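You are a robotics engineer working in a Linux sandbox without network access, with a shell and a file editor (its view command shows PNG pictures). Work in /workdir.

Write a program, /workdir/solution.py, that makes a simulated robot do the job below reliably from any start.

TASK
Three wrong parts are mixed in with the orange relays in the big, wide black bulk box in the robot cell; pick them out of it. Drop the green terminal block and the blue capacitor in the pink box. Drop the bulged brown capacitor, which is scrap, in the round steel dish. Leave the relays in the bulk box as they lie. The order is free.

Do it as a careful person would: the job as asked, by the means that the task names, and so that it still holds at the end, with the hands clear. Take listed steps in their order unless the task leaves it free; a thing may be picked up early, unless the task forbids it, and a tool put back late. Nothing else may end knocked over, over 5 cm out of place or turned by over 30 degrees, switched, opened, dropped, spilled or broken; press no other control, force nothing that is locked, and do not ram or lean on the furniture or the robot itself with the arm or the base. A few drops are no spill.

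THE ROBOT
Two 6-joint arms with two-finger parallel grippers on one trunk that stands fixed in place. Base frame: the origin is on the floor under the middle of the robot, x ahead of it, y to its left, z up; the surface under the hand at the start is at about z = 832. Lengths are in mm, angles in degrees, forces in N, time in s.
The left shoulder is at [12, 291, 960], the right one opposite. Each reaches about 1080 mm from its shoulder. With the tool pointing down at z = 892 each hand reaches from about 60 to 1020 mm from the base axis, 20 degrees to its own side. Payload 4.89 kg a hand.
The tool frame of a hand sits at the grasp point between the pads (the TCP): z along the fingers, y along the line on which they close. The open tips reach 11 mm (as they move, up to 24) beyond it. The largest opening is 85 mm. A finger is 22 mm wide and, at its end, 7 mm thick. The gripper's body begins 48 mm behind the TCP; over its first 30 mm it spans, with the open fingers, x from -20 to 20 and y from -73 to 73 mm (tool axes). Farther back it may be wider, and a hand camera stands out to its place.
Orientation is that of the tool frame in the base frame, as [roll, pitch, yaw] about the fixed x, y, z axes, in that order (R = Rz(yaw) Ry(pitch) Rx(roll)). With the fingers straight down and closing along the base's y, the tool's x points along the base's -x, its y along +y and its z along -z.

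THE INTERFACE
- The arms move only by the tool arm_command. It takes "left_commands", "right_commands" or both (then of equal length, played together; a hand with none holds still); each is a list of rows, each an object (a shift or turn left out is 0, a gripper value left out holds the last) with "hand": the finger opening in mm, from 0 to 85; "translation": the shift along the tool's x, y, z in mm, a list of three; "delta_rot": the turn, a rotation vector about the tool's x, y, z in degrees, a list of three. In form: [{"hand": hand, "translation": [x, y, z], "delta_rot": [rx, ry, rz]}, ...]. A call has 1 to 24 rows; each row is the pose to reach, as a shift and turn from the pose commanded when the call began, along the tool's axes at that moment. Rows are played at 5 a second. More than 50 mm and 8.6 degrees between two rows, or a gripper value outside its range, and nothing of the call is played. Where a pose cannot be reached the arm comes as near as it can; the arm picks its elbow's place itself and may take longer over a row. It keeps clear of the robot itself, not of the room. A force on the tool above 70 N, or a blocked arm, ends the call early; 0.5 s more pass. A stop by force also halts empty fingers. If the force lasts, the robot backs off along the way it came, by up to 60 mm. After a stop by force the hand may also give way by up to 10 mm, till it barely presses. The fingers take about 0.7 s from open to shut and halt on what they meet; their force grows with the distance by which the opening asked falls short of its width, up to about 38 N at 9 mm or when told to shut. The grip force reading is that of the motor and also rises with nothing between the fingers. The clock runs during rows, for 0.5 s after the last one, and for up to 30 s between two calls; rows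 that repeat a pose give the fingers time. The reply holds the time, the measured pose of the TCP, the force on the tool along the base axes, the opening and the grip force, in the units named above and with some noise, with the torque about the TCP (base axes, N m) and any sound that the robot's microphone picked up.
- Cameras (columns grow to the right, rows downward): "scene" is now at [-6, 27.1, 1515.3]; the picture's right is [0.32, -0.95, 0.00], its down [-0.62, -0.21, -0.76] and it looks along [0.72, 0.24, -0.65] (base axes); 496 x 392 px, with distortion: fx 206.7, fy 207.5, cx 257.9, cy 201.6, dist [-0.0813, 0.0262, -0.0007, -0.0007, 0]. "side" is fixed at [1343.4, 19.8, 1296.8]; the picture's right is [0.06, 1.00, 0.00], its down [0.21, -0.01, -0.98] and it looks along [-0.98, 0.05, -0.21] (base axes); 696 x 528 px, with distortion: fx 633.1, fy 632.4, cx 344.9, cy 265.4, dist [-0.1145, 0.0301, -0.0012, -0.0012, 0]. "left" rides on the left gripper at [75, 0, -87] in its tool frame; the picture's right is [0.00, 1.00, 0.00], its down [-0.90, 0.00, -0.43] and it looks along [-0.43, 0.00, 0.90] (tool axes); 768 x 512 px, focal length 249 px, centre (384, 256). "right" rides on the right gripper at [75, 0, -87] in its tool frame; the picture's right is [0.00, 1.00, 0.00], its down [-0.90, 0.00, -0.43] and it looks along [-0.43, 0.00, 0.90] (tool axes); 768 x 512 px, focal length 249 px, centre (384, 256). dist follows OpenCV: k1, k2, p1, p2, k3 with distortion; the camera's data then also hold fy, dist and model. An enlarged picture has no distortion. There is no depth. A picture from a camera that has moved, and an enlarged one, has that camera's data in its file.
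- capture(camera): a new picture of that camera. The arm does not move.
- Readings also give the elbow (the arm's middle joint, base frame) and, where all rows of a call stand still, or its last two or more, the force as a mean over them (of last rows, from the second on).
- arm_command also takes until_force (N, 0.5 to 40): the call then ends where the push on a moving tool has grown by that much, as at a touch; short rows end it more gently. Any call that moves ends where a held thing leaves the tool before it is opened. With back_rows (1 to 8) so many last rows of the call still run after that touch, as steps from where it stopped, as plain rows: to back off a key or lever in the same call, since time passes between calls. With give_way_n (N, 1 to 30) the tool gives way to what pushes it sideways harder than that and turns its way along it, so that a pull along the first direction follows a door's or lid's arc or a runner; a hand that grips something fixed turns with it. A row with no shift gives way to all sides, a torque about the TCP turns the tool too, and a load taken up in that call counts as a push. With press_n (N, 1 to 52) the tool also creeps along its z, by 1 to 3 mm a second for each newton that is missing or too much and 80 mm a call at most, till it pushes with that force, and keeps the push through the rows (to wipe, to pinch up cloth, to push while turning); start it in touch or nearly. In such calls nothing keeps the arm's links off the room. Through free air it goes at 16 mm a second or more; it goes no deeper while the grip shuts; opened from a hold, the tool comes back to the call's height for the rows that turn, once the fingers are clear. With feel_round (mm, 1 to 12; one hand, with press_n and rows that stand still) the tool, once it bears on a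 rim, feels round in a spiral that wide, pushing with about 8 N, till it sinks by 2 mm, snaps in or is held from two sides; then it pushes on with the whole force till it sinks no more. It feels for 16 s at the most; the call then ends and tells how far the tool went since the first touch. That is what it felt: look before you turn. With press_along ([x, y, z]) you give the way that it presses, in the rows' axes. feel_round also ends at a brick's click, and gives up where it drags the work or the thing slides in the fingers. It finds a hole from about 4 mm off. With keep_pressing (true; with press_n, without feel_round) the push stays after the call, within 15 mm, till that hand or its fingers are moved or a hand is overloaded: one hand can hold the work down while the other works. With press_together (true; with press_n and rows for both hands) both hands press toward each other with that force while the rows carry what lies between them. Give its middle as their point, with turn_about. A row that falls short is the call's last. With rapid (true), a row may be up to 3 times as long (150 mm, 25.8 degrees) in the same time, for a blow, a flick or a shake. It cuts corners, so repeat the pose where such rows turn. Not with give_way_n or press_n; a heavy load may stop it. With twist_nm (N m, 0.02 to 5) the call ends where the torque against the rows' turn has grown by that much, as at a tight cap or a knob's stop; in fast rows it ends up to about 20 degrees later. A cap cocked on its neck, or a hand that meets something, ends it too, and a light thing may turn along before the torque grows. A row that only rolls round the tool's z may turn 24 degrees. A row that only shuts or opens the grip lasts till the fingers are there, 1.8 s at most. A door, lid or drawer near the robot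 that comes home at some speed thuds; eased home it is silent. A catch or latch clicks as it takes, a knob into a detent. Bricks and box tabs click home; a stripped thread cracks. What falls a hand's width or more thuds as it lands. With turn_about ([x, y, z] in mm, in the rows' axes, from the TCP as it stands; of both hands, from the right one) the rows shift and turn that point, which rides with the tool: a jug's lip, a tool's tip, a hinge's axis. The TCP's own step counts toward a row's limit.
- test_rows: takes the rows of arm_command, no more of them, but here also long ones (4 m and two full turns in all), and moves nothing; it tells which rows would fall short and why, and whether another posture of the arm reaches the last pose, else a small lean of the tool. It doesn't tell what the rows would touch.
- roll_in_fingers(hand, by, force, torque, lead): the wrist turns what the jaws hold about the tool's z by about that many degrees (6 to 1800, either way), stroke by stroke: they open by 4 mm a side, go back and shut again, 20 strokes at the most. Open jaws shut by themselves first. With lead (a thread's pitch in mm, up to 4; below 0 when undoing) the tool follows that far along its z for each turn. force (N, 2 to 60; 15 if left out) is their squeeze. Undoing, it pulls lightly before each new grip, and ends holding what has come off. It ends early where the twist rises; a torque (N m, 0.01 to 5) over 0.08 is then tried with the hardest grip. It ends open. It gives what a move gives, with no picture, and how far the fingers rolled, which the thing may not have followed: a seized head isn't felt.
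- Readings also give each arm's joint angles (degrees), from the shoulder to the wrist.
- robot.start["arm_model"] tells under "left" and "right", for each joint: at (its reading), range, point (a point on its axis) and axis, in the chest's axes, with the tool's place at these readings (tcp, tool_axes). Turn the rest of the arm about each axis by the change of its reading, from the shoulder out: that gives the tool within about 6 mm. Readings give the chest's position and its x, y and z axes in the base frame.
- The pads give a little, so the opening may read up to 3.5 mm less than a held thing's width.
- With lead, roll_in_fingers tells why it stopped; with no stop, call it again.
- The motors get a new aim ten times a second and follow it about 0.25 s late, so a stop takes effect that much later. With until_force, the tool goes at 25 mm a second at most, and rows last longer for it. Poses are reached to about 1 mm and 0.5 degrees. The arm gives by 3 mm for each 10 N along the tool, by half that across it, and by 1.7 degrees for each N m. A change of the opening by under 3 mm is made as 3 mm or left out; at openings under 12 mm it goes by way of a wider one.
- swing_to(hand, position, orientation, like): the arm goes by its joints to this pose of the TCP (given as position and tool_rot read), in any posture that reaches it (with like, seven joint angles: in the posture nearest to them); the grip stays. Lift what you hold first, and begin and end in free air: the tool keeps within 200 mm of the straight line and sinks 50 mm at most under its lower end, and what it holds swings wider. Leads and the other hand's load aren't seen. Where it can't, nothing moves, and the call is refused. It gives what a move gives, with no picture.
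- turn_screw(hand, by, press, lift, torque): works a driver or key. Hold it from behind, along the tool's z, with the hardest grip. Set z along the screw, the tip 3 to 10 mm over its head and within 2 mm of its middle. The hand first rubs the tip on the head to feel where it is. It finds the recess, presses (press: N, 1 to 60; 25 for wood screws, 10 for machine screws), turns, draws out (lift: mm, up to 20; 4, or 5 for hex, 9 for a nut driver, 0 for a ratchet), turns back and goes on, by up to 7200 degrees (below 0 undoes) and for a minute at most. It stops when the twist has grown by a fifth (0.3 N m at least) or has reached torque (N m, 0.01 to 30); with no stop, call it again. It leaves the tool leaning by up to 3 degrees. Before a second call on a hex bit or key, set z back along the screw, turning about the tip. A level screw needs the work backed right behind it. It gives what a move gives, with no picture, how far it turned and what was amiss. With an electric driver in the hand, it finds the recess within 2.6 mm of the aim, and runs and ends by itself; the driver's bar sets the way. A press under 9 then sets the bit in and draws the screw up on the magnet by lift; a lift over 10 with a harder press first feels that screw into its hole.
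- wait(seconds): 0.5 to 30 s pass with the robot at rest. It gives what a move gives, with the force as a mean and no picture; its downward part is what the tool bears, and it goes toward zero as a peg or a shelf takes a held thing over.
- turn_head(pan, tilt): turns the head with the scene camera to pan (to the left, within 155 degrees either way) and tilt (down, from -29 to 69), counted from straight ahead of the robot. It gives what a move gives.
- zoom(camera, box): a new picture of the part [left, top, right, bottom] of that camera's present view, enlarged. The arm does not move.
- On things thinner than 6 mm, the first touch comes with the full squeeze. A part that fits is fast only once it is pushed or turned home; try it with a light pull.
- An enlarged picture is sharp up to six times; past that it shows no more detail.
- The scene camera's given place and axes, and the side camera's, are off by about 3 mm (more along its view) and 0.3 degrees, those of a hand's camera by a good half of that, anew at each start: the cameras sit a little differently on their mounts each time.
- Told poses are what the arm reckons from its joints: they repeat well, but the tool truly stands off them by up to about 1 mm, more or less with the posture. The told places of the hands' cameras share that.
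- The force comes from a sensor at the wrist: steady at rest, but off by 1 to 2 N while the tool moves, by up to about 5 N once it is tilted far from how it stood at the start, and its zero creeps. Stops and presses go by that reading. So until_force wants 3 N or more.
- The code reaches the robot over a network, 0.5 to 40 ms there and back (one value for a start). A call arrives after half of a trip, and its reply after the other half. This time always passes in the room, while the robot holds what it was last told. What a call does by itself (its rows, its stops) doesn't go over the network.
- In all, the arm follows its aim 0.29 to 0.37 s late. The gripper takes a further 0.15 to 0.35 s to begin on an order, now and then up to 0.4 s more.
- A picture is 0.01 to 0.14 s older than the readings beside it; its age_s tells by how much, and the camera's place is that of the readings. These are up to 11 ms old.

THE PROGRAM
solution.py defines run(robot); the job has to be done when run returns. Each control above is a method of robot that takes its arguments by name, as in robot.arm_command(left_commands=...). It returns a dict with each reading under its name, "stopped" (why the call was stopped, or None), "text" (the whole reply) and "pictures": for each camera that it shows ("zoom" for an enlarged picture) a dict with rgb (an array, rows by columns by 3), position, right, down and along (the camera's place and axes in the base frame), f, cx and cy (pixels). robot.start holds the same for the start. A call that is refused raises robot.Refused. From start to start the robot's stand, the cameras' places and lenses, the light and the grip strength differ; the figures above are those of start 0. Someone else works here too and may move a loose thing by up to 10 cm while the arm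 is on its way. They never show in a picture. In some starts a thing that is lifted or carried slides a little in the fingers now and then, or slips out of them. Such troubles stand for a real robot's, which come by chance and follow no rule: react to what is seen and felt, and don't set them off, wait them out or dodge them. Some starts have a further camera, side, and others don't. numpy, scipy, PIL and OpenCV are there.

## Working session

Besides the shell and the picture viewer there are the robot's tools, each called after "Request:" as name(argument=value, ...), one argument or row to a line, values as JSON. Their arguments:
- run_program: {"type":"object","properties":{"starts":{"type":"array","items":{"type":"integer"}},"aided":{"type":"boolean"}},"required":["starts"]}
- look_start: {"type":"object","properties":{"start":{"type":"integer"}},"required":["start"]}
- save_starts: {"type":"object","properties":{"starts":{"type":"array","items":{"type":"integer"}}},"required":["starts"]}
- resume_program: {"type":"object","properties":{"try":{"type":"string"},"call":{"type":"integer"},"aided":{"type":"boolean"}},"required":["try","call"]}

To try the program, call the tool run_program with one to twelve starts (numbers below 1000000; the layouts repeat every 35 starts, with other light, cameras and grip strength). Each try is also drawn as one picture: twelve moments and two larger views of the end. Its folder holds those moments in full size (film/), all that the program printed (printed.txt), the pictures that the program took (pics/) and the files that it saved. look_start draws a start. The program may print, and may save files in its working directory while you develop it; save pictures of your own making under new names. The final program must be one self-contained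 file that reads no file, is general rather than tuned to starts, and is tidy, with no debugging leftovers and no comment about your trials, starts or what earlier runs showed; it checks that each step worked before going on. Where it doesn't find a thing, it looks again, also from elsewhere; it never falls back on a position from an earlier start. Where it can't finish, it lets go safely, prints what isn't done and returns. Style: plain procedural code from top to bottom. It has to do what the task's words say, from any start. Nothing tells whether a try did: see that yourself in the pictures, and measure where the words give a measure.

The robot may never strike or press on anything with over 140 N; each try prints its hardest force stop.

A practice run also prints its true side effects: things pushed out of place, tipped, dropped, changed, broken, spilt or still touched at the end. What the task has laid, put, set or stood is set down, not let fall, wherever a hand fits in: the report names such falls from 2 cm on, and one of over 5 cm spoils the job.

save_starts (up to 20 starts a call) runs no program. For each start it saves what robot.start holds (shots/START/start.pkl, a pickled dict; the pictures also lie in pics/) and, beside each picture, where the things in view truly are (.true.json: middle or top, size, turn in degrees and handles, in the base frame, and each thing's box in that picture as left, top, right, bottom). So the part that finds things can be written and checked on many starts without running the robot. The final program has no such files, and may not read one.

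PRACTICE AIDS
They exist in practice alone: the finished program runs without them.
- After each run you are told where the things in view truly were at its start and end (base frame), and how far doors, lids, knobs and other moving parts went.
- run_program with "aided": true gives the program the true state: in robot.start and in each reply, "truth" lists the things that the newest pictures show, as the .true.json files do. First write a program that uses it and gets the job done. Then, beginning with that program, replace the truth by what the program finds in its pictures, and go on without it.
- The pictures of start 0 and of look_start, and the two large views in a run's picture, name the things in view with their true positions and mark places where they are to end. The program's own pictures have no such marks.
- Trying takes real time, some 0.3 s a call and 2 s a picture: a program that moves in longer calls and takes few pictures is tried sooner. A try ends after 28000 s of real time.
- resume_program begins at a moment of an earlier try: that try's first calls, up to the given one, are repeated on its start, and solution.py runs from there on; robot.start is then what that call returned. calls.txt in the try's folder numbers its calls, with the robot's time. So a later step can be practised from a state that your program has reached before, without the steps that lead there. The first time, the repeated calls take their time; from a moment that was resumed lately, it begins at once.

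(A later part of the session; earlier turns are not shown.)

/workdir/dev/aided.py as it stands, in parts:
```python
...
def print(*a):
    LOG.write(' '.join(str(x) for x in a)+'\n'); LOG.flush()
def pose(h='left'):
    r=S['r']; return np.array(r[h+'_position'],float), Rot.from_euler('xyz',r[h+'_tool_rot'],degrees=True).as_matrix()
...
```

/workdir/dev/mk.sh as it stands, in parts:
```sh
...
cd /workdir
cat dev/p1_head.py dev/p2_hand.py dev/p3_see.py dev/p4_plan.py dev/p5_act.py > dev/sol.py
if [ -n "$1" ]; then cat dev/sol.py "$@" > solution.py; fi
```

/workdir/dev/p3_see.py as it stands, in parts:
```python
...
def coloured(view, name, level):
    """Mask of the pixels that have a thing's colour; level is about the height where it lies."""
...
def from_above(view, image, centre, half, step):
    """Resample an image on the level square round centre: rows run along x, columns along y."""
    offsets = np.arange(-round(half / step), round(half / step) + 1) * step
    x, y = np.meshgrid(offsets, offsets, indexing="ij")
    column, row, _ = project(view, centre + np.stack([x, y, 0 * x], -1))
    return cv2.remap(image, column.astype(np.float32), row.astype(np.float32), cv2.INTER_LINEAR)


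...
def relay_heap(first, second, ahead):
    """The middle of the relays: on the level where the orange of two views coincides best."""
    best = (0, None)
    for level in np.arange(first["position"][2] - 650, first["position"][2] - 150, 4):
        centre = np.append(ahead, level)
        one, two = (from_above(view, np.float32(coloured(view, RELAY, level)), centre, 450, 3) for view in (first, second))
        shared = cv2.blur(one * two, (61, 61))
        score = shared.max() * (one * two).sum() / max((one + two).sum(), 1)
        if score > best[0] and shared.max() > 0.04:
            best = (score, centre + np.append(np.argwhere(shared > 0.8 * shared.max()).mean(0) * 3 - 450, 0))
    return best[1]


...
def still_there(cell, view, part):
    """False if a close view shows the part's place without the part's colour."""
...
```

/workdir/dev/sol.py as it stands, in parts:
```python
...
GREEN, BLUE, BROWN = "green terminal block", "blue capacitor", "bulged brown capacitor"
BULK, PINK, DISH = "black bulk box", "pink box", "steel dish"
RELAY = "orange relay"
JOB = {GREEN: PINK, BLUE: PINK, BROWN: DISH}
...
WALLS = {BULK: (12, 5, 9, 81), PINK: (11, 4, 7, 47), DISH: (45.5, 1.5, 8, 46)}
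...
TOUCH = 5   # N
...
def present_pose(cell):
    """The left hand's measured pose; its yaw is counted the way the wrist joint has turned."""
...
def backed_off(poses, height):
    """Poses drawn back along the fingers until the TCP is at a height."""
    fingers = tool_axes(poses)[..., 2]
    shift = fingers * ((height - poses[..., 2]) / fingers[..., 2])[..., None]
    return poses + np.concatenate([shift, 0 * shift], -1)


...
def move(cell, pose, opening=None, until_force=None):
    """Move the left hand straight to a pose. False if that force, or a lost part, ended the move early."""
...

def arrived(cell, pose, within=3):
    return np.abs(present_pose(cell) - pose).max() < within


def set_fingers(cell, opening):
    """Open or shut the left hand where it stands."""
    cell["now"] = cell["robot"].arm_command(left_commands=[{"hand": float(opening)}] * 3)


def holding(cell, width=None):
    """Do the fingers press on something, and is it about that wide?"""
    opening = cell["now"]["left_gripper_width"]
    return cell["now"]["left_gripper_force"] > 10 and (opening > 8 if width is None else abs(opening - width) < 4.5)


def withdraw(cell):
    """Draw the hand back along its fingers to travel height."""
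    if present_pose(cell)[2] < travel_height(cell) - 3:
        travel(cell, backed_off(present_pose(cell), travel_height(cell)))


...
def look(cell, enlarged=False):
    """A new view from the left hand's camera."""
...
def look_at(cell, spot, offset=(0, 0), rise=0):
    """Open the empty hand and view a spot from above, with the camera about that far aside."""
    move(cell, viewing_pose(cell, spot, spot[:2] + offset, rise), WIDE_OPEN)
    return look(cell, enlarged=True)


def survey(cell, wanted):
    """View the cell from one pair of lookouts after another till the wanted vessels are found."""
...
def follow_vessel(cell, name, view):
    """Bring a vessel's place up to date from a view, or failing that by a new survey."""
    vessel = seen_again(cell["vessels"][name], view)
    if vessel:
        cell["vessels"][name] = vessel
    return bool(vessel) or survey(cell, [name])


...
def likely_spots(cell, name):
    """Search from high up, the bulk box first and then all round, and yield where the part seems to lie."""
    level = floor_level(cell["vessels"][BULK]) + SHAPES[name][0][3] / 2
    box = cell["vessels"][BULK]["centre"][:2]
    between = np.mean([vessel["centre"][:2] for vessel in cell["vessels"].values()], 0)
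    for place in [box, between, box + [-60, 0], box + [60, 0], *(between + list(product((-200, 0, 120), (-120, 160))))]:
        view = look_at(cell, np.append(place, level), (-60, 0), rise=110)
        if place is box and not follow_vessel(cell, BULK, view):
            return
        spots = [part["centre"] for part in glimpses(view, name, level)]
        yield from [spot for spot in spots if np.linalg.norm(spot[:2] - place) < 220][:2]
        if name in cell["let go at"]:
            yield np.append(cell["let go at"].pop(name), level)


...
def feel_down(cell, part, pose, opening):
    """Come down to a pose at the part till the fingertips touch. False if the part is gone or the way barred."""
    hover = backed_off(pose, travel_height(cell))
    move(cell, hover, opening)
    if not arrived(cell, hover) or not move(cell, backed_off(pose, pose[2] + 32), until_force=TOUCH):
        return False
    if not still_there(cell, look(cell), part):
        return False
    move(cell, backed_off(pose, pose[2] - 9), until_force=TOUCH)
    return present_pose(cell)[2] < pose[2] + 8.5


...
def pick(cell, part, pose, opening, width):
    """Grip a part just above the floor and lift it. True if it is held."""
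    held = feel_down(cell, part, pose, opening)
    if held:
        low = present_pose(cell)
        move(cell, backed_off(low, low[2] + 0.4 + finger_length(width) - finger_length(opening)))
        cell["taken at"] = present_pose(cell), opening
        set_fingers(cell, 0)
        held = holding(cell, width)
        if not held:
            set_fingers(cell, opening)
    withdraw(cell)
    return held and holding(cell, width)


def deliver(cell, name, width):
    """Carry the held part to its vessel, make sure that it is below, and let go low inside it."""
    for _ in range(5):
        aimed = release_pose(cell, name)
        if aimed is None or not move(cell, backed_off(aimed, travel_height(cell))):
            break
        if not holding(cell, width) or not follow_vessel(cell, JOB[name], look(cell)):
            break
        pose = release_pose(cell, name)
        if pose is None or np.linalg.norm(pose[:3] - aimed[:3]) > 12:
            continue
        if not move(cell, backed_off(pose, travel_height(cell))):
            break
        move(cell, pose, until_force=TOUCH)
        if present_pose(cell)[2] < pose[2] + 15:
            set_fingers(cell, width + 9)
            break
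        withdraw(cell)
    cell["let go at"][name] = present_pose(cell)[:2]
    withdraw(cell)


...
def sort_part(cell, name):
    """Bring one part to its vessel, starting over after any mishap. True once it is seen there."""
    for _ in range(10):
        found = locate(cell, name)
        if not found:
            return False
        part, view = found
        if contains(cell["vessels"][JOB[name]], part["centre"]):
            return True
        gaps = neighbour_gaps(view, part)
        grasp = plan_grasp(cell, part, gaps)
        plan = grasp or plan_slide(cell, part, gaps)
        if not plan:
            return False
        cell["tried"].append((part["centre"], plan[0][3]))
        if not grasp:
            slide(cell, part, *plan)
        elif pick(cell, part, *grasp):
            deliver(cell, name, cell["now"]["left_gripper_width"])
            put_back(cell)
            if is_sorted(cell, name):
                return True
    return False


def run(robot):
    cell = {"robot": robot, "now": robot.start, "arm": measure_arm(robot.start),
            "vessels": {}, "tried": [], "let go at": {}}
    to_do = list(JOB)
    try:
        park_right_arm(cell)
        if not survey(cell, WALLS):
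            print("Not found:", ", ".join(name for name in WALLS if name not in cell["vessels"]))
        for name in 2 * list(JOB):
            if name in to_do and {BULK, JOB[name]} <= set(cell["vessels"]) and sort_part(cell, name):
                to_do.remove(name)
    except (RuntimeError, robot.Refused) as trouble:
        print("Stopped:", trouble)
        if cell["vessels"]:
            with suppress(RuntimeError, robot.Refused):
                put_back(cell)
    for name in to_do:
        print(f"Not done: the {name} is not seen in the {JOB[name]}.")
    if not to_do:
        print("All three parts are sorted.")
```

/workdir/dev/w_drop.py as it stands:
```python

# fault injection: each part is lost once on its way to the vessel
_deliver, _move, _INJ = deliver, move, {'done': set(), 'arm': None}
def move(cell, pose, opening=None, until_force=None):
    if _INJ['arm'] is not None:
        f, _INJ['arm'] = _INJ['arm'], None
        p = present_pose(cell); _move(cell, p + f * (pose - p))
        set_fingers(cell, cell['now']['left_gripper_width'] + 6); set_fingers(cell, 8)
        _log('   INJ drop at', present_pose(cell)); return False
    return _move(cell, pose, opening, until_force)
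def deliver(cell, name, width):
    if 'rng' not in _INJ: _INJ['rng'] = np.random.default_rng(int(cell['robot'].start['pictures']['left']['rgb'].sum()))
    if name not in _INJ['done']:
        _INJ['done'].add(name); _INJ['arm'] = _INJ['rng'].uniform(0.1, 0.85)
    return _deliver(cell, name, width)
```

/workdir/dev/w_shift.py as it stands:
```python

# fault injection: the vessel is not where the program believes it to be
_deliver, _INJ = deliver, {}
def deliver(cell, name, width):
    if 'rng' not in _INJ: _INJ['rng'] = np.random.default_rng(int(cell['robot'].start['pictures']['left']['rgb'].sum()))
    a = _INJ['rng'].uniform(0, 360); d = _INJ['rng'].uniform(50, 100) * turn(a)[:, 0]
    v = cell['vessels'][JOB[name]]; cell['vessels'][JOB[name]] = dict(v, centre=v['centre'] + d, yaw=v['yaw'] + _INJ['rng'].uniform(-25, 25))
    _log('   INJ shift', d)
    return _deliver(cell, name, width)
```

```bash
cd /workdir && python3 - <<'EOF'
def sub(p,a,b):
    s=open(p).read(); assert s.count(a)==1,(p,a,s.count(a)); open(p,'w').write(s.replace(a,b))
P='dev/p5_act.py'
sub(P,'''def holding(cell, width=None):
    """Do the fingers press on something, and is it about that wide?"""
    opening = cell["now"]["left_gripper_width"]
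    return cell["now"]["left_gripper_force"] > 10 and (opening > 8 if width is None else abs(opening - width) < 4.5)
''','''def holding(cell):
    return cell["now"]["left_gripper_width"] > 8 and cell["now"]["left_gripper_force"] > 10
''')
sub(P,'''def arrived(cell, pose, within=3):
    return np.abs(present_pose(cell) - pose).max() < within


''','')
sub(P,'''    if not arrived(cell, hover) or not move(cell, backed_off(pose, pose[2] + 32), until_force=TOUCH):
        return False
    if not still_there(cell, look(cell), part):
        return False
''','''    if abs(present_pose(cell) - hover).max() > 3:
        return False
    if not move(cell, backed_off(pose, pose[2] + 32), until_force=TOUCH) or not still_there(cell, look(cell), part):
        return False
''')
sub(P,'''    """Grip a part just above the floor and lift it. True if it is held."""
    held = feel_down(cell, part, pose, opening)
    if held:
''','''    """Grip a part just above the floor and, if it has the right width, lift it. True if it is held."""
    if feel_down(cell, part, pose, opening):
''')
sub(P,'''        held = holding(cell, width)
        if not held:
            set_fingers(cell, opening)
    withdraw(cell)
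    return held and holding(cell, width)
''','''        if not holding(cell) or abs(cell["now"]["left_gripper_width"] - width) > 4.5:
            set_fingers(cell, opening)
    withdraw(cell)
    return holding(cell)
''')
sub(P,'def deliver(cell, name, width):','def deliver(cell, name):')
sub(P,'if not holding(cell, width) or not follow','if not holding(cell) or not follow')
sub(P,'set_fingers(cell, width + 9)','set_fingers(cell, cell["now"]["left_gripper_width"] + 9)')
sub(P,'deliver(cell, name, cell["now"]["left_gripper_width"])','deliver(cell, name)')
sub(P,'''    for place in [box, between, box + [-60, 0], box + [60, 0], *(between + list(product((-200, 0, 120), (-120, 160))))]:
        view = look_at(cell, np.append(place, level), (-60, 0), rise=110)
        if place is box and not follow_vessel(cell, BULK, view):
''','''    all_round = between + list(product((-200, 0, 120), (-120, 160)))
    for count, place in enumerate([box, between, box + [-60, 0], box + [60, 0], *all_round]):
        view = look_at(cell, np.append(place, level), (-60, 0), rise=110)
        if count == 0 and not follow_vessel(cell, BULK, view):
''')
sub(P,'''        if not survey(cell, WALLS):
            print("Not found:", ", ".join(name for name in WALLS if name not in cell["vessels"]))
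        for name in 2 * list(JOB):
''','''        if not survey(cell, VESSELS):
            print("Not found:", ", ".join(name for name in VESSELS if name not in cell["vessels"]))
        # A part that gives trouble gets a second round after the others.
        for name in 2 * list(JOB):
''')
sub('dev/p1_head.py','''BULK, PINK, DISH = "black''','''VESSELS = BULK, PINK, DISH = "black''')
sub('dev/p3_see.py','''        one, two = (from_above(view, np.float32(coloured(view, RELAY, level)), centre, 450, 3) for view in (first, second))
''','''        one, two = (from_above(view, np.float32(coloured(view, RELAY, level)), centre, 450, 3)
                    for view in (first, second))
''')
for w in ('dev/w_drop.py','dev/w_shift.py'):
    s=open(w).read().replace('name, width','name'); open(w,'w').write(s)
EOF
dev/mk.sh dev/w_log.py; awk 'length>120{print FILENAME": "FNR": "length}' dev/p?_*.py
python3 - <<'EOF'
import ast,builtins,re
src=open('/workdir/dev/sol.py').read(); t=ast.parse(src)
defs=[n.name for n in t.body if isinstance(n,ast.FunctionDef)]+[x.id for n in t.body if isinstance(n,ast.Assign) for tt in n.targets for x in ast.walk(tt) if isinstance(x,ast.Name)]
print('unused',[d for d in defs if len(re.findall(r'\b%s\b'%d,src))<2])
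import symtable
def walk(st):
    for s in st.get_symbols():
        if s.is_global() and s.is_referenced() and s.get_name() not in defs and not hasattr(builtins,s.get_name()) and s.get_name() not in ('np','cv2','product','Rotation','ConvexHull','suppress'): print('undefined',st.get_name(),s.get_name())
    for c in st.get_children(): walk(c)
walk(symtable.symtable(src,'s','exec'))
EOF
```

```text
unused []
```

Request:
run_program(
  starts=[43],
  aided=true,
)

```text
start 43: the program ran to its end; ended at 135 s after 69 calls; force stops 0; side effects: none; picture: runs/016_start43/film.png
truly, at the start (base frame, mm): green terminal block middle [680.0, -120.0, 946.0], turned 90.0 degrees; pink antistatic box middle [758.0, 178.0, 988.0], turned 90.0 degrees; blue capacitor middle [634.0, -160.0, 949.0], turned 90.0 degrees; bulged brown capacitor middle [689.0, -185.0, 949.0], turned 90.0 degrees; steel dish middle [620.0, 50.0, 969.0], turned 90.0 degrees
truly, at the end (base frame, mm): green terminal block middle [775.0, 176.0, 972.0], turned 0.0 degrees; pink antistatic box middle [758.0, 178.0, 988.0], turned 90.0 degrees; blue capacitor middle [737.0, 176.0, 978.0], turned 88.0 degrees; bulged brown capacitor middle [599.0, 49.0, 957.0], turned 91.0 degrees; steel dish middle [620.0, 50.0, 969.0], turned 90.0 degrees; orange relay middle [739.0, -90.0, 947.0], turned -152.0 degrees; orange relay middle [595.0, -93.0, 947.0], turned 4.0 degrees; orange relay middle [794.0, -103.0, 947.0], turned 148.0 degrees; narrow white tray middle [870.0, 100.0, 953.0], turned 90.0 degrees; orange relay middle [743.0, -130.0, 947.0], turned -89.0 degrees; black bulk box middle [700.0, -175.0, 978.0], turned 90.0 degrees; orange relay middle [790.0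, -151.0, 947.0], turned 177.0 degrees; orange relay middle [785.0, -197.0, 947.0], turned -112.0 degrees; orange relay middle [754.0, -221.0, 947.0], turned -98.0 degrees; orange relay middle [723.0, -232.0, 947.0], turned 96.0 degrees; orange relay middle [805.0, -229.0, 947.0], turned 64.0 degrees
All three parts are sorted.
```

```bash
cd /workdir && ls dev runs | head -80 && cat dev/mk.sh && wc -l dev/sol.py solution.py
```

```text
dev:
aided.py
brief.sh
data.py
mc.py
mk.sh
p1_head.py
p2_hand.py
p3_see.py
p4_plan.py
p5_act.py
sol.py
t1.py
t10.py
t11.py
t12.py
t13.py
t14.py
t15.py
t16.py
t17.py
t18.py
t19.py
t2.py
t20.py
t3.py
t3b.py
t4.py
t5.py
t6.py
t7.py
t8.py
t9.py
vw.py
w_drag.py
w_drop.py
w_log.py
w_look.py
w_shift.py

runs:
003_start2
004_start2
005_start0
005_start1
005_start2
006_start10
006_start11
006_start12
006_start13
006_start14
006_start3
006_start4
006_start5
006_start6
006_start7
006_start8
006_start9
007_start15
007_start16
007_start17
007_start18
007_start19
007_start20
007_start21
007_start22
007_start23
007_start24
007_start25
007_start26
008_start0
008_start1
009_start1
009_start19
009_start23
009_start8
010_start3
011_start1
011_start14
011_start19
#!/bin/bash
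# mk.sh [wrapper]  -> dev/sol.py, and solution.py (+ optional dev wrapper)
cd /workdir
cat dev/p1_head.py dev/p2_hand.py dev/p3_see.py dev/p4_plan.py dev/p5_act.py > dev/sol.py
if [ -n "$1" ]; then cat dev/sol.py "$@" > solution.py; fi
  912 dev/sol.py
  967 solution.py
 1879 total
```

```bash
cd /workdir && sed -n 1,330p dev/sol.py
```

```text
"""Pick the three wrong parts out of the relays' bulk box and sort them.

The left arm does the work with its own camera; a feeder beside the bulk box bars the right arm's way.
Lengths are in mm and angles in degrees. A pose is [x, y, z, yaw, lean_x, lean_y]: the place of the TCP,
the hand's turn about the vertical, and how far the fingers lean toward the base's x and y.
"""
from contextlib import suppress
from itertools import product

import cv2
import numpy as np
from scipy.spatial import ConvexHull
from scipy.spatial.transform import Rotation

GREEN, BLUE, BROWN = "green terminal block", "blue capacitor", "bulged brown capacitor"
VESSELS = BULK, PINK, DISH = "black bulk box", "pink box", "steel dish"
RELAY = "orange relay"
JOB = {GREEN: PINK, BLUE: PINK, BROWN: DISH}

# Each way in which a thing can rest, the likeliest first: its form, then its length, width and height.
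CAPACITOR = [("roller", 28, 18, 18), ("drum", 18, 18, 28)]
SHAPES = {
    GREEN: [("block", 23, 19, 13), ("block", 23, 13, 19), ("block", 19, 13, 23)],
    BLUE: CAPACITOR,
    BROWN: CAPACITOR,
    BULK: [("tub", 280, 240, 85)],
    PINK: [("tub", 100, 100, 50)],
    DISH: [("drum", 91, 91, 50)],
}
RELAY_HEIGHT = 15
# How far from its vessel's middle each part is let go, so that one does not land on another.
ASIDE = {GREEN: 17, BLUE: -17, BROWN: 0}
# Of each vessel: corner radius, the inside's inset at the rim and at the floor, and the depth.
WALLS = {BULK: (12, 5, 9, 81), PINK: (11, 4, 7, 47), DISH: (45.5, 1.5, 8, 46)}
# Hue range, least saturation and least brightness, after white balance.
COLOURS = {
    GREEN: (100, 160, 0.2, 0.18),
    BLUE: (185, 220, 0.24, 0.2),
    RELAY: (6, 42, 0.28, 0.15),
    PINK: (315, 360, 0.13, 0.25),
}

UP = np.array([0.0, 0.0, 1.0])
FINGERS_DOWN = np.diag([-1.0, 1.0, -1.0])
CAMERA_IN_TOOL = np.array([75.0, 0.0, -87.0])
AHEAD_OF_FINGERS = [144, 0, 624, 320]   # the part of the hand camera's view that is enlarged
WIDE_OPEN = 85
TOUCH = 5   # N

# Pairs of poses, high above the work, from which the left hand surveys the cell.
LOOKOUTS = [
    ([630, 50, 1240, 0, 18, 0], [630, -110, 1230, 0, 18, 0]),
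    ([690, 200, 1220, 0, 20, 0], [690, 40, 1220, 0, 20, 0]),
    ([540, 100, 1240, 0, 10, 0], [540, -80, 1240, 0, 10, 0]),
]
RIGHT_HAND_PARKED = [310, -260, 1340]


# ---------------------------------------------------------------- the hand and the arm

def turn(yaw):
    """Rotation matrices about the vertical."""
    return Rotation.from_rotvec(np.multiply.outer(yaw, UP), degrees=True).as_matrix()


def tool_axes(poses):
    """The tool's axes, as matrix columns, for one pose or many."""
    lean = np.stack([poses[..., 5], -poses[..., 4], 0 * poses[..., 4]], -1)
    return Rotation.from_rotvec(lean, degrees=True).as_matrix() @ turn(poses[..., 3]) @ FINGERS_DOWN


def measured_axes(reading, side):
    return Rotation.from_euler("xyz", reading[side + "_tool_rot"], degrees=True).as_matrix()


def present_pose(cell):
    """The left hand's measured pose; its yaw is counted the way the wrist joint has turned."""
    now = cell["now"]
    axes = measured_axes(now, "left")
    slope = axes[:2, 2] / max(np.linalg.norm(axes[:2, 2]), 1e-9)
    lean = slope * np.degrees(np.arccos(np.clip(-axes[2, 2], -1, 1)))
    rest = axes.T @ tool_axes(np.array([0, 0, 0, 0, *lean]))
    yaw = np.degrees(np.arctan2(rest[1, 0], rest[0, 0]))
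    joints = now["left_joint angles"]
    yaw += 360 * round((joints[6] - joints[0] - yaw) / 360)
    return np.array([*now["left_position"], yaw, *lean])


def measure_arm(start):
    """Base point and link lengths of the left arm."""
    model = start["arm_model"]["left"]
    joints, tcp = np.array(model["point"]), np.array(model["tcp"])
    across = np.array(model["axis"][1])
    in_plane = joints - np.outer(joints @ across, across)
    return {
        "base": joints[0] + start["chest position"],
        "length": np.linalg.norm(in_plane[3] - in_plane[1]) + np.linalg.norm(in_plane[4] - in_plane[3]),
        "offset": (joints[0] - joints[5]) @ across,
        "wrist": abs((joints[6] - joints[5]) @ model["axis"][5]),
        "hand": (tcp - joints[5]) @ np.array(model["tool_axes"])[:, 2],
    }


def reachable(cell, poses):
    """Which poses the left arm takes with its elbow still bent and its wrist short of the stops."""
    arm = cell["arm"]
    fingers = tool_axes(poses)[..., 2]
    wrist = poses[..., :3] - arm["hand"] * fingers - arm["base"]
    radius = np.maximum(np.linalg.norm(wrist[..., :2], axis=-1), arm["offset"])
    bearing = np.degrees(np.arctan2(wrist[..., 1], wrist[..., 0]) + np.arcsin(arm["offset"] / radius))
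    ahead, across = turn(bearing)[..., 0], turn(bearing)[..., 1]
    link = np.cross(fingers, across)
    end = wrist - arm["wrist"] * link / np.linalg.norm(link, axis=-1, keepdims=True)
    stretch = np.hypot((end * ahead).sum(-1), end[..., 2]) / arm["length"]
    return (stretch > 0.45) & (stretch < 0.988) & (abs(poses[..., 3] - bearing) < 163)


def finger_length(opening):
    """How far the tips reach beyond the TCP."""
    return np.interp(opening, [25, 34, 50, 70, 85], [23.7, 23, 21, 16, 11])


def loft(spacing, *sections):
    """Points on a body that runs through rectangular sections (z, x0, x1, y0, y1)."""
    points = []
    for first, last in zip(sections, sections[1:]):
        for z, x0, x1, y0, y1 in np.linspace(first, last, int(abs(last[0] - first[0]) / spacing) + 2):
            xs = np.linspace(x0, x1, int((x1 - x0) / spacing) + 2)
            ys = np.linspace(y0, y1, int((y1 - y0) / spacing) + 2)[1:-1]
            points += [(x, y, z) for x in xs for y in (y0, y1)] + [(x, y, z) for y in ys for x in (x0, x1)]
    return np.array(points)


def hand_pieces(opening):
    """Convex pieces of the hand as points in the tool frame; the first two are the fingertips."""
    tip, gap = finger_length(opening), opening / 2
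    pivot = np.interp(opening, [18, 85], [-65, -85])
    jaw = [
        loft(3, (tip, -11, 11, gap, gap + 7), (tip - 10, -11, 11, gap, gap + 14)),
        loft(7, (tip - 10, -11, 11, gap, gap + 14), (tip - 36, -11, 11, gap, gap + 14)),
        loft(9, (tip - 34, -20, 20, gap, gap + 11), (-75, -20, 20, 4, 22)),
        loft(7, (tip - 40, -14, 14, gap + 4, gap + 27), (tip - 47, -14, 14, gap + 4, gap + 32),
             (pivot, -14, 14, 48, 69), (pivot - 9, -14, 14, 48, 69)),
    ]
    body = [
        loft(12, (-48, -20, 20, -20, 20), (-80, -22, 22, -43, 43), (-98, -38, 38, -40, 40)),
        loft(25, (-98, -38, 38, -40, 40), (-190, -40, 40, -40, 40), (-290, -50, 50, -50, 50)),
        loft(10, (-80, -60, -36, -20, 20), (-122, -60, -36, -20, 20)),
        loft(7, (-81, 83, 87, -15, 15), (-91, 60, 91, -15, 15), (-107, 66, 98, -15, 15)),
    ]
    return [piece * [1, side, 1] for piece in jaw for side in (1, -1)] + body


def in_base(poses, points):
    """Points of the tool frame in the base frame, for one pose or many."""
    return points @ np.swapaxes(tool_axes(poses), -1, -2) + poses[..., None, :3]


# ---------------------------------------------------------------- seeing

def project(view, points):
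    """Pixel column and row of points, and their depth."""
    rays = np.asarray(points) - view["position"]
    depth = rays @ view["along"]
    scale = view["f"] / np.maximum(depth, 1)
    return view["cx"] + scale * (rays @ view["right"]), view["cy"] + scale * (rays @ view["down"]), depth


def at_level(view, points, level):
    """Where the camera's rays through points meet a level plane."""
    rays = np.asarray(points) - view["position"]
    return view["position"] + rays * ((level - view["position"][2]) / rays[..., 2])[..., None]


def crossing(first, first_point, second, second_point):
    """The point on the first camera's ray that comes nearest to the second camera's ray."""
    rays = np.column_stack([first_point - first["position"], second["position"] - second_point])
    along = np.linalg.lstsq(rays, second["position"] - first["position"], rcond=None)[0]
    return first["position"] + along[0] * rays[:, 0]


def white_point(rgb):
    """The camera's colour cast, from the grey machinery that fills a wide picture."""
    pixels = rgb.reshape(-1, 3)[::5].astype(np.float32)
    high, low = pixels.max(1), pixels.min(1)
    grey = pixels[(high > 70) & (high < 235) & (low > 0.65 * high)]
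    return np.median(grey / grey.mean(1, keepdims=True), 0) if len(grey) else np.ones(3, np.float32)


def prepare(picture, white, pose, opening):
    """Add to a picture its balanced colours and the mask of what the hand leaves in view."""
    view = dict(picture)
    rgb = cv2.GaussianBlur(view["rgb"].astype(np.float32) / (255 * white), (0, 0), 0.7)
    view["hue"], view["sat"], view["val"] = cv2.split(cv2.cvtColor(rgb, cv2.COLOR_RGB2HSV))
    free = np.ones(rgb.shape[:2], np.uint8)
    for piece in hand_pieces(opening)[:9]:
        column, row, depth = project(view, in_base(pose, piece))
        corners = np.column_stack([column, row])[depth > 5].round().astype(np.int32)
        cv2.fillConvexPoly(free, cv2.convexHull(corners), 0)
    view["free"] = cv2.erode(free, disc(view["f"] / 100)) > 0
    return view


def disc(radius):
    size = 2 * max(1, round(radius)) + 1
    return cv2.getStructuringElement(cv2.MORPH_ELLIPSE, (size, size))


def coloured(view, name, level):
    """Mask of the pixels that have a thing's colour; level is about the height where it lies."""
    if name == BULK:
        grey = np.percentile(view["val"][view["free"]], 95)
        return (view["val"] < 0.38 * grey) | (view["sat"] > 0.3)
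    low, high, saturation, brightness = COLOURS[RELAY if name == BROWN else name]
    mask = (view["hue"] >= low) & (view["hue"] <= high) & (view["val"] > brightness) & view["free"]
    mask &= view["sat"] > saturation * np.maximum(1, 0.3 / (view["val"] + 0.01))
    if name != BROWN or not mask.any():
        return mask
    # Brown has the relays' hue, but lacks their wide faces, which are bright or strong in colour.
    per_mm = view["f"] / (view["position"][2] - level)
    bright = view["val"] > max(0.5, 0.72 * np.percentile(view["val"][mask], 80))
    strong = view["val"] * view["sat"] > 0.42
    faces = cv2.morphologyEx(np.uint8(mask & (bright | strong)), cv2.MORPH_OPEN, disc(4 * per_mm))
    return mask & (cv2.dilate(faces, disc(1.5 * per_mm)) == 0)


def evidence(view, name, level):
    """Per pixel: 1 where it shows the thing's colour, -1 where it does not, 0 where it is hidden."""
    if name not in view:
        colour = np.uint8(coloured(view, name, level))
        votes = np.full(colour.shape, -1, np.float32)
        per_mm = view["f"] / (view["position"][2] - level)
        if name == GREEN:
            # The block's metal windows count half, and so does a capacitor's white stripe.
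            votes[cv2.morphologyEx(colour, cv2.MORPH_CLOSE, disc(3 * per_mm)) > 0] = 0.5
        if name in (BLUE, BROWN):
            stripe = cv2.morphologyEx(view["val"] * (1 - view["sat"]), cv2.MORPH_TOPHAT, disc(6 * per_mm)) > 0.12
            stripe = stripe & (view["sat"] < 0.36) & cv2.dilate(colour, disc(9 * per_mm))
            votes[cv2.morphologyEx(colour | stripe, cv2.MORPH_CLOSE, disc(1.5 * per_mm)) > 0] = 0.5
        votes[colour > 0] = 1
        view[name] = votes * view["free"]
    return view[name]


def from_above(view, image, centre, half, step):
    """Resample an image on the level square round centre: rows run along x, columns along y."""
    offsets = np.arange(-round(half / step), round(half / step) + 1) * step
    x, y = np.meshgrid(offsets, offsets, indexing="ij")
    column, row, _ = project(view, centre + np.stack([x, y, 0 * x], -1))
    return cv2.remap(image, column.astype(np.float32), row.astype(np.float32), cv2.INTER_LINEAR)


def faces_of(shape):
    """The outlines of a shape's two ends, about its middle."""
    form, length, width, height = shape
    angles = np.radians(np.arange(0, 360, 15) + 7.5)
    cos, sin, one = np.cos(angles), np.sin(angles), np.ones(len(angles))
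    if form == "roller":
        return [np.column_stack([end * one * length, cos * width, sin * height]) / 2 for end in (1, -1)]
    if form == "drum":
        return [np.column_stack([cos * length, sin * width, end * one * height]) / 2 for end in (1, -1)]
    corner, taper = (11, 4) if form == "tub" else (0, 0)
    rim = np.column_stack([np.sign(cos) * (length / 2 - corner) + corner * cos,
                           np.sign(sin) * (width / 2 - corner) + corner * sin, one * height / 2])
    return [rim, rim * [1, 1, -1] - taper * np.column_stack([np.sign(cos), np.sign(sin), 0 * one])]


def stencil(view, thing, half, step):
    """The coloured part of a thing as the view shows it, on the grid of from_above."""
    centre, middle = thing["centre"], round(half / step)
    ends = [centre + face @ turn(thing["yaw"]).T for face in faces_of(thing["shape"])]
    patches = [(np.vstack(ends), 1)]
    if thing["shape"][0] in ("roller", "drum"):
        # A capacitor's sleeve leaves the middle of its ends bare.
        patches += [(0.75 * end + 0.25 * end.mean(0), 0) for end in ends
                    if (view["position"] - end.mean(0)) @ (end.mean(0) - centre) > 0]
    image = np.zeros((2 * middle + 1, 2 * middle + 1), np.uint8)
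    for points, value in patches:
        flat = (at_level(view, points, centre[2]) - centre)[:, 1::-1] / step + middle
        cv2.fillConvexPoly(image, cv2.convexHull(np.int32(16 * flat)), value, shift=4)
    return image.astype(np.float32)


def match(view, name, centre, spread, like=None):
    """Fit a thing's outline to one view, at centre's level and within spread of it.

    With like, its way of resting is kept and its yaw only trimmed. The result's fit is the overlap of
    outline and colour, from 0 to 1; seen is the share of the outline that the view could show.
    """
    size = max(SHAPES[name][0][1:])
    step, half = size ** 0.5 / 11, 0.95 * size
    votes = from_above(view, evidence(view, name, centre[2]), centre, half + spread, step)
    best = {"score": -np.inf}

    def attempt(shape, yaw):
        thing = {"name": name, "shape": shape, "yaw": yaw, "centre": centre}
        outline = stencil(view, thing, half, step)
        scores = cv2.GaussianBlur(cv2.matchTemplate(votes, outline, cv2.TM_CCORR), (0, 0), 1.5)
        scores *= 1 if shape == SHAPES[name][0] else 0.85
        peak = np.array(np.unravel_index(scores.argmax(), scores.shape))
        if scores.max() > best["score"]:
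            shift = np.append((peak - (len(scores) - 1) / 2) * step, 0)
            best.update(thing, centre=centre + shift, score=scores.max(), outline=outline, peak=peak)

    for shape in [] if like else SHAPES[name]:
        for yaw in [0] if shape[0] == "drum" else range(-90, 90, 10):
            attempt(shape, yaw)
    shape, yaw = (like or best)["shape"], (like or best)["yaw"]
    for trim in (0, -1, 1, -2, 2, -3.5, 3.5, -5, 5, -7, 7):
        attempt(shape, yaw + trim)
    inside, (row, column) = best.pop("outline") > 0, best.pop("peak")
    patch = votes[row:row + len(inside), column:column + len(inside)]
    fringe = (cv2.dilate(inside.astype(np.uint8), disc(0.2 * size / step)) > 0) & ~inside
    own, shown = patch > 0.75, inside & (patch != 0)
    covered = min((inside & (patch > 0)).sum(), 3 * (inside & own).sum())
    best["fit"] = covered / max(shown.sum() + (own & fringe).sum(), 1)
    best["seen"] = shown.sum() / max(inside.sum(), 1)
    return best


def in_stereo(name, top, side, centre, spread):
    """Fit a thing near centre in two views: the top one gives its place, the other one its height."""
    thing = match(top, name, centre, spread)
    for _ in range(2):
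        other = match(side, name, thing["centre"], spread, like=thing)
        thing = match(top, name, crossing(top, thing["centre"], side, other["centre"]), spread / 2)
    return dict(thing, fit=min(thing["fit"], other["fit"] + 0.15), seen=min(thing["seen"], other["seen"]))


def blobs(view, name, level):
```

```bash
cd /workdir && sed -n 330,640p dev/sol.py
```

```text
def blobs(view, name, level):
    """Where the larger patches of a thing's colour lie, if they are at that level."""
    radius = SHAPES[name][0][2] / 8 * view["f"] / (view["position"][2] - level)
    mask = cv2.morphologyEx(np.uint8(evidence(view, name, level) > 0), cv2.MORPH_OPEN, disc(radius))
    _, _, stats, middles = cv2.connectedComponentsWithStats(mask)
    column, row = middles[1 + np.argsort(-stats[1:, cv2.CC_STAT_AREA])[:10]].T
    rays = np.outer(column - view["cx"], view["right"]) + np.outer(row - view["cy"], view["down"])
    rays += view["f"] * view["along"]
    return at_level(view, view["position"] + rays[rays[:, 2] < -0.5 * np.linalg.norm(rays, axis=1)], level)


def glimpses(view, name, level):
    """What one view shows that could be a part lying at that level, the best fit first."""
    parts = [match(view, name, point, 14) for point in blobs(view, name, level)]
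    parts = [part for part in parts if part["fit"] > 0.4 and part["seen"] > 0.5]
    return sorted(parts, key=lambda part: -part["fit"] * part["seen"])


def sightings(name, top, side, level):
    """What two views agree on as being the coloured thing, the best fit first."""
    _, length, width, _ = SHAPES[name][0]
    agreement = cv2.blur(evidence(side, name, level), (round(width * side["f"] / 330),) * 2)
    levels = level + np.arange(-140.0, 80.0, 2)
    things = []
    for point in blobs(top, name, level):
        points = at_level(top, np.tile(point, (len(levels), 1)), levels)
        column, row, _ = project(side, points)
        votes = cv2.remap(agreement, np.float32([column]), np.float32([row]), cv2.INTER_LINEAR, borderValue=-1)[0]
        if votes.max() > 0:
            things.append(in_stereo(name, top, side, points[(votes - abs(levels - level) / 500).argmax()], length / 2))
    things = [thing for thing in things if thing["fit"] > 0.62 and thing["seen"] > 0.5]
    return sorted(things, key=lambda thing: -thing["fit"])


def relay_heap(first, second, ahead):
    """The middle of the relays: on the level where the orange of two views coincides best."""
    best = (0, None)
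    for level in np.arange(first["position"][2] - 650, first["position"][2] - 150, 4):
        centre = np.append(ahead, level)
        one, two = (from_above(view, np.float32(coloured(view, RELAY, level)), centre, 450, 3)
                    for view in (first, second))
        shared = cv2.blur(one * two, (61, 61))
        score = shared.max() * (one * two).sum() / max((one + two).sum(), 1)
        if score > best[0] and shared.max() > 0.04:
            best = (score, centre + np.append(np.argwhere(shared > 0.8 * shared.max()).mean(0) * 3 - 450, 0))
    return best[1]


def rim_level(vessel):
    return vessel["centre"][2] + vessel["shape"][3] / 2


def floor_level(vessel):
    return rim_level(vessel) - WALLS[vessel["name"]][3]


def beyond_rim(vessel, points):
    """How far points lie outside a vessel's outline, seen from above; below 0 inside it."""
    corner = WALLS[vessel["name"]][0]
    local = (points - vessel["centre"]) @ turn(vessel["yaw"])
    over = abs(local[..., :2]) - np.array(vessel["shape"][1:3]) / 2 + corner
    return np.linalg.norm(np.maximum(over, 0), axis=-1) + np.minimum(over.max(-1), 0) - corner


def contains(vessel, point):
    return beyond_rim(vessel, point) < -4 and floor_level(vessel) - 15 < point[2] < rim_level(vessel)


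def slope_of(image):
    """An image's gradient as complex numbers."""
    return cv2.Sobel(image, cv2.CV_32F, 0, 1) + 1j * cv2.Sobel(image, cv2.CV_32F, 1, 0)


def fit_rim(vessel, views, spread, rises=(0,), turns=(0,)):
    """Shift a vessel by up to spread, and raise and turn it, to where its rim's edges show best."""
    step = 1.5
    half = round((vessel["shape"][1] / 2 + 12) / step)
    x, y = np.mgrid[-half:half + 1, -half:half + 1] * step
    greys = [cv2.GaussianBlur(np.log(view["val"] + 0.1), (0, 0), 0.6) for view in views]
    best = {"fit": -1}
    for rise in rises:
        rim, edges = np.append(vessel["centre"][:2], rim_level(vessel) + rise), 0
        for view, grey in zip(views, greys):
            slope = slope_of(from_above(view, grey, rim, spread + half * step, step))
            free = from_above(view, np.float32(view["free"]), rim, spread + half * step, step)
            edges += cv2.erode(free, disc(2)) * slope ** 2 / (abs(slope) ** 2 + 0.03) / len(views)
        for angle in turns:
            turned = dict(vessel, yaw=vessel["yaw"] + angle)
            distance = np.float32(beyond_rim(turned, rim + np.stack([x, y, 0 * x], -1)))
            ring = sum(np.exp(-((distance + inset) / 1.5) ** 2) for inset in (0, WALLS[vessel["name"]][1]))
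            ring = ring / ring.sum() * np.exp(2j * np.angle(slope_of(distance)))
            scores = sum(cv2.matchTemplate(np.float32(part(edges)), np.float32(part(ring)), cv2.TM_CCORR)
                         for part in (np.real, np.imag))
            if scores.max() > best["fit"]:
                shift = (np.array(np.unravel_index(scores.argmax(), scores.shape)) - (len(scores) - 1) / 2) * step
                best = dict(turned, centre=vessel["centre"] + [*shift, rise], fit=scores.max())
    return best


def seen_again(vessel, view):
    """A vessel as a new view shows it, near its last place and at the same height, or None."""
    name = vessel["name"]
    if name == DISH:
        dish = fit_rim(vessel, [view], 130)
        return dish if dish["fit"] > 0.43 else None
    box = match(view, name, vessel["centre"], 120, like=vessel if name == BULK else None)
    if box["fit"] < 0.65 or box["seen"] < 0.4:
        return None
    return box if name == PINK else fit_rim(box, [view], 24, turns=range(-3, 4))


def vessels_in(first, second, ahead):
    """The vessels that two views from high up show, by name."""
    heap = relay_heap(first, second, ahead)
    if heap is None:
        return {}
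    floor = heap[2] - 0.6 * RELAY_HEIGHT
    box = match(second, BULK, np.append(heap[:2], floor + WALLS[BULK][3] - SHAPES[BULK][0][3] / 2), 120)
    # The bulk box is nearly square; its rim tells which way round it stands.
    box = fit_rim(box, [second], 45, turns=[*range(-3, 4), *range(87, 94)])
    box = fit_rim(box, [first, second], 9, rises=range(-10, 11))
    dish = {"name": DISH, "shape": SHAPES[DISH][0], "yaw": 0, "centre": np.append(ahead, floor)}
    dish = fit_rim(dish, [first, second], 400, rises=range(0, 70, 6))
    dish = fit_rim(dish, [first, second], 12, rises=range(-6, 7))
    found = [box, dish, *sightings(PINK, first, second, floor + 40)[:1]]
    return {vessel["name"]: vessel for vessel in found if vessel["fit"] > 0.55}


def still_there(cell, view, part):
    """False if a close view shows the part's place without the part's colour."""
    _, length, width, height = part["shape"]
    grid = np.array(list(product(np.linspace(-0.4, 0.4, 9), np.linspace(-0.45, 0.45, 9), [0.2])))
    points = part["centre"] + grid * [length, width, height] @ turn(part["yaw"]).T
    column, row, _ = project(view, points)
    pixels = tuple(np.clip([row, column], 0, np.subtract(view["free"].shape, 1)[:, None]).astype(int))
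    shown = view["free"][pixels] & (wall_room(cell, part, np.linspace(points, view["position"], 40)).min(0) > 3)
    colour = coloured(view, RELAY if part["name"] == BROWN else part["name"], part["centre"][2])
    return shown.mean() < 0.3 or colour[pixels][shown].mean() > 0.15


# ---------------------------------------------------------------- planning

def travel_height(cell):
    """The TCP's height at which the fingers and a held part pass over every rim."""
    return max(rim_level(vessel) for vessel in cell["vessels"].values()) + 52


def feeder_side(cell):
    """The least y that the hand may reach: the feeder stands right behind the bulk box's right wall."""
    box = cell["vessels"][BULK]
    return box["centre"][1] + (faces_of(box["shape"])[0] @ turn(box["yaw"]).T)[:, 1].min()


def feeder_room(cell, poses):
    """How far the wide open hand stays from the feeder's side."""
    points = np.vstack(hand_pieces(WIDE_OPEN))
    extremes = points[ConvexHull(points).vertices]
    return poses[:, 1] + (tool_axes(poses)[:, 1] @ extremes.T).min(1) - feeder_side(cell)


def backed_off(poses, height):
    """Poses drawn back along the fingers until the TCP is at a height."""
    fingers = tool_axes(poses)[..., 2]
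    shift = fingers * ((height - poses[..., 2]) / fingers[..., 2])[..., None]
    return poses + np.concatenate([shift, 0 * shift], -1)


def outward(cell, point):
    """The level direction from the arm's base to a point."""
    way = point[:2] - cell["arm"]["base"][:2]
    return way / np.linalg.norm(way)


def viewing_pose(cell, spot, camera, rise):
    """A pose, rise above travel height, with the camera near (x, y) and the spot clear of the fingers."""
    shifts = range(-200, 201, 20)
    x, y, yaw, lean = np.array(list(product(shifts, shifts, range(-210, 181, 30), (0, 10, 20, 30))), float).T
    poses = np.column_stack([camera[0] + x, camera[1] + y, 0 * x + travel_height(cell) + rise, yaw,
                             np.outer(lean, outward(cell, spot))])
    axes = tool_axes(poses)
    poses[:, :2] -= (axes @ CAMERA_IN_TOOL)[:, :2]
    rays = np.einsum("nij,ni->nj", axes, spot - poses[:, :3]) - CAMERA_IN_TOOL
    ahead, aside = np.degrees(np.arctan2(rays[:, :2].T, rays[:, 2]))
    cost = np.hypot(x, y) + 0.6 * lean + 0.1 * abs(yaw - present_pose(cell)[3])
    cost += 5 * np.maximum(abs(ahead + 8) - 10, 0) + 5 * np.maximum(abs(aside) - 35, 0)
    usable = reachable(cell, poses) & (feeder_room(cell, poses) > 5)
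    return poses[usable][cost[usable].argmin()] if usable.any() else present_pose(cell)


def neighbour_gaps(view, part):
    """Map, in mm steps round the part, of the distance to the relays and the other parts."""
    mask = sum(coloured(view, name, part["centre"][2]) for name in (RELAY, GREEN, BLUE))
    others = np.uint8(from_above(view, np.float32(mask), part["centre"], 80, 1) > 0.5)
    others[cv2.dilate(stencil(view, part, 80, 1), disc(3)) > 0] = 0
    return cv2.distanceTransform(1 - cv2.morphologyEx(others, cv2.MORPH_OPEN, disc(2)), cv2.DIST_L2, 5)


def neighbour_room(part, gaps, points):
    """How far points are from the things that lie round the part."""
    offsets = points - part["centre"]
    cells = np.clip(offsets[..., :2] + len(gaps) / 2, 0, len(gaps) - 1).astype(int)
    return np.maximum(gaps[cells[..., 0], cells[..., 1]], offsets[..., 2] + part["shape"][3] / 2 - RELAY_HEIGHT - 2)


def wall_room(cell, part, points):
    """How far points are from the vessels' walls, on the part's side of them, and from the feeder."""
    room = points[..., 1] - feeder_side(cell)
    for name, vessel in cell["vessels"].items():
        _, at_rim, at_floor, depth = WALLS[name]
        below, beside = rim_level(vessel) - points[..., 2], beyond_rim(vessel, points)
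        if contains(vessel, part["centre"]):
            beside = -beside - np.interp(below, [0, depth], [at_rim, at_floor])
        room = np.minimum(room, np.maximum(beside, -below))
    return room


def hand_points(opening):
    """Points all over the hand, and over the gap between its fingertips."""
    gap = product((-11, 0, 11), np.linspace(-opening / 2, opening / 2, 12), [finger_length(opening)])
    return np.vstack(hand_pieces(opening) + [list(gap)])


def best_fitting(cell, part, gaps, poses, openings, cost):
    """Index of the pose in reach that has the best mix of low cost and room round the hand, or None.

    The hand widens toward the wrist, so where it fits at the end it also gets there along its fingers.
    """
    for centre, yaw in cell["tried"]:
        if np.linalg.norm(centre[:2] - part["centre"][:2]) < 6:
            cost = cost + 5 * (abs((poses[:, 3] - yaw + 90) % 180 - 90) < 30)
    usable = reachable(cell, poses) & reachable(cell, backed_off(poses, travel_height(cell)))
    hands = {opening: hand_points(opening) for opening in set(openings)}
    best, least = None, 15
    for index in np.flatnonzero(usable)[cost[usable].argsort()]:
        if cost[index] >= least:
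            break
        points = in_base(poses[index], hands[openings[index]])
        room = neighbour_room(part, gaps, points).min()
        if room >= 1.5:
            room = min(room, wall_room(cell, part, points).min())
        total = cost[index] + 1.2 * max(7 - room, 0)
        if room >= 1.5 and total < least:
            best, least = index, total
    return best


def plan_grasp(cell, part, gaps):
    """A deep grasp with the fingertips on the floor, as (pose, opening, width gripped), or None."""
    form, length, width, height = part["shape"]
    quarter, skew, pitch, roll, shift, play = np.array(list(product(
        range(-3, 4), (0, -12, 12, -24, 24), range(-42, 43, 6), range(-15, 16, 5), (0, -5, 5), (7, 4)))).T
    yaw = part["yaw"] + 90 * quarter + skew
    lean = np.einsum("nij,jn->ni", turn(yaw)[:, :2, :2], [pitch, roll])
    poses = np.column_stack([np.zeros((len(yaw), 3)), yaw, lean])
    axes = tool_axes(poses)
    outline = np.vstack(faces_of(part["shape"])) @ turn(part["yaw"]).T
    openings = 2 * np.round(abs(axes[..., 1] @ outline.T).max(1) + play)
    lowest = 11 * abs(axes[:, 2, 0]) + (openings / 2 + 7) * abs(axes[:, 2, 1])
    hold = (height / 2 + shift * axes[:, 2, 0] - lowest) / -axes[:, 2, 2]   # from the part's middle to the tips
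    poses[:, :3] = (part["centre"] + shift[:, None] * axes[..., 0]
                    + (hold - finger_length(openings))[:, None] * axes[..., 2])

    lengthwise = quarter % 2 == 1
    cost = 0.06 * abs(pitch) + 0.1 * abs(roll) + 0.15 * abs(skew) + 0.2 * abs(shift) + 0.003 * abs(yaw)
    cost += 1.2 * np.maximum(height / 2 - hold, 0) + 0.8 * (7 - play) + 4 * (lengthwise & (form == "roller"))
    best = best_fitting(cell, part, gaps, poses, openings, np.where(hold > 3, cost, np.inf))
    return None if best is None else (poses[best], openings[best], length if lengthwise[best] else width)


def plan_slide(cell, part, gaps):
    """For a hemmed-in part: a pose with the shut fingertips on top of it and a way to open floor, or None."""
    leans = range(-42, 43, 7)
    poses = np.array(list(product([0.0], [0], [0], range(-210, 181, 15), leans, leans)))
    corners = in_base(poses, np.array(list(product((-11, 11), (-7, 7), [finger_length(0)]))))
    lowest = corners[..., 2:] < corners[..., 2:].min(1, keepdims=True) + 1
    poses[:, :3] = part["centre"] + UP * part["shape"][3] / 2 - (corners * lowest).sum(1) / lowest.sum(1)
    cost = 0.12 * np.hypot(poses[:, 4], poses[:, 5]) + 0.003 * abs(poses[:, 3])
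    best = best_fitting(cell, part, gaps, poses, np.zeros(len(poses)), cost)
    if best is None:
        return None

    ways = np.vstack([length * turn(np.arange(0, 360, 10))[..., 0] for length in (15, 25, 35)])
    # A roller turns under the fingertips: it lags behind them, so they begin a little behind its crest.
    across = turn(part["yaw"])[:, 1]
    rolled = np.outer(ways @ across, across) * (part["shape"][0] == "roller")
    starts = -0.12 * rolled
    paths = part["centre"] + np.linspace(0, 1, 8)[:, None, None] * (ways - 0.6 * rolled)
    outline = np.vstack(faces_of(part["shape"])) @ turn(part["yaw"]).T * [1, 1, 0]
    bumps = (neighbour_room(part, gaps, paths[2:, :, None] + outline) < 1).any(2).mean(0)
    hand = in_base(poses[best], hand_points(0))
    hand_room = wall_room(cell, part, hand + np.array([starts, ways])[:, :, None]).min((0, 2))
    gain = np.minimum(neighbour_room(part, gaps, paths[-1]), 35) + np.minimum(wall_room(cell, part, paths[-1]), 70)
    gain -= 0.4 * paths[-1, :, :2] @ outward(cell, part["centre"]) + 100 * bumps + 1000 * (hand_room < 1)
    way = gain.argmax()
    return poses[best] + [*starts[way], 0, 0, 0], ways[way] - starts[way]


def release_pose(cell, name):
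    """Where the hand lets a part go: low in its vessel, and as upright as the arm's reach allows."""
    vessel = cell["vessels"][JOB[name]]
    yaw = (vessel["yaw"] + 45) % 90 - 45
    tips = vessel["centre"] + turn(yaw) @ [ASIDE[name], 0, -10]
    poses = np.array([[0, 0, 0, yaw, *(lean * outward(cell, tips))] for lean in range(0, 28, 3)])
    poses[:, :3] = tips - finger_length(20) * tool_axes(poses)[..., 2]
    usable = reachable(cell, poses) & reachable(cell, backed_off(poses, travel_height(cell)))
    return poses[usable.argmax()] if usable.any() else None


# ---------------------------------------------------------------- moving and looking

def rows_between(reading, side, positions, axes):
```

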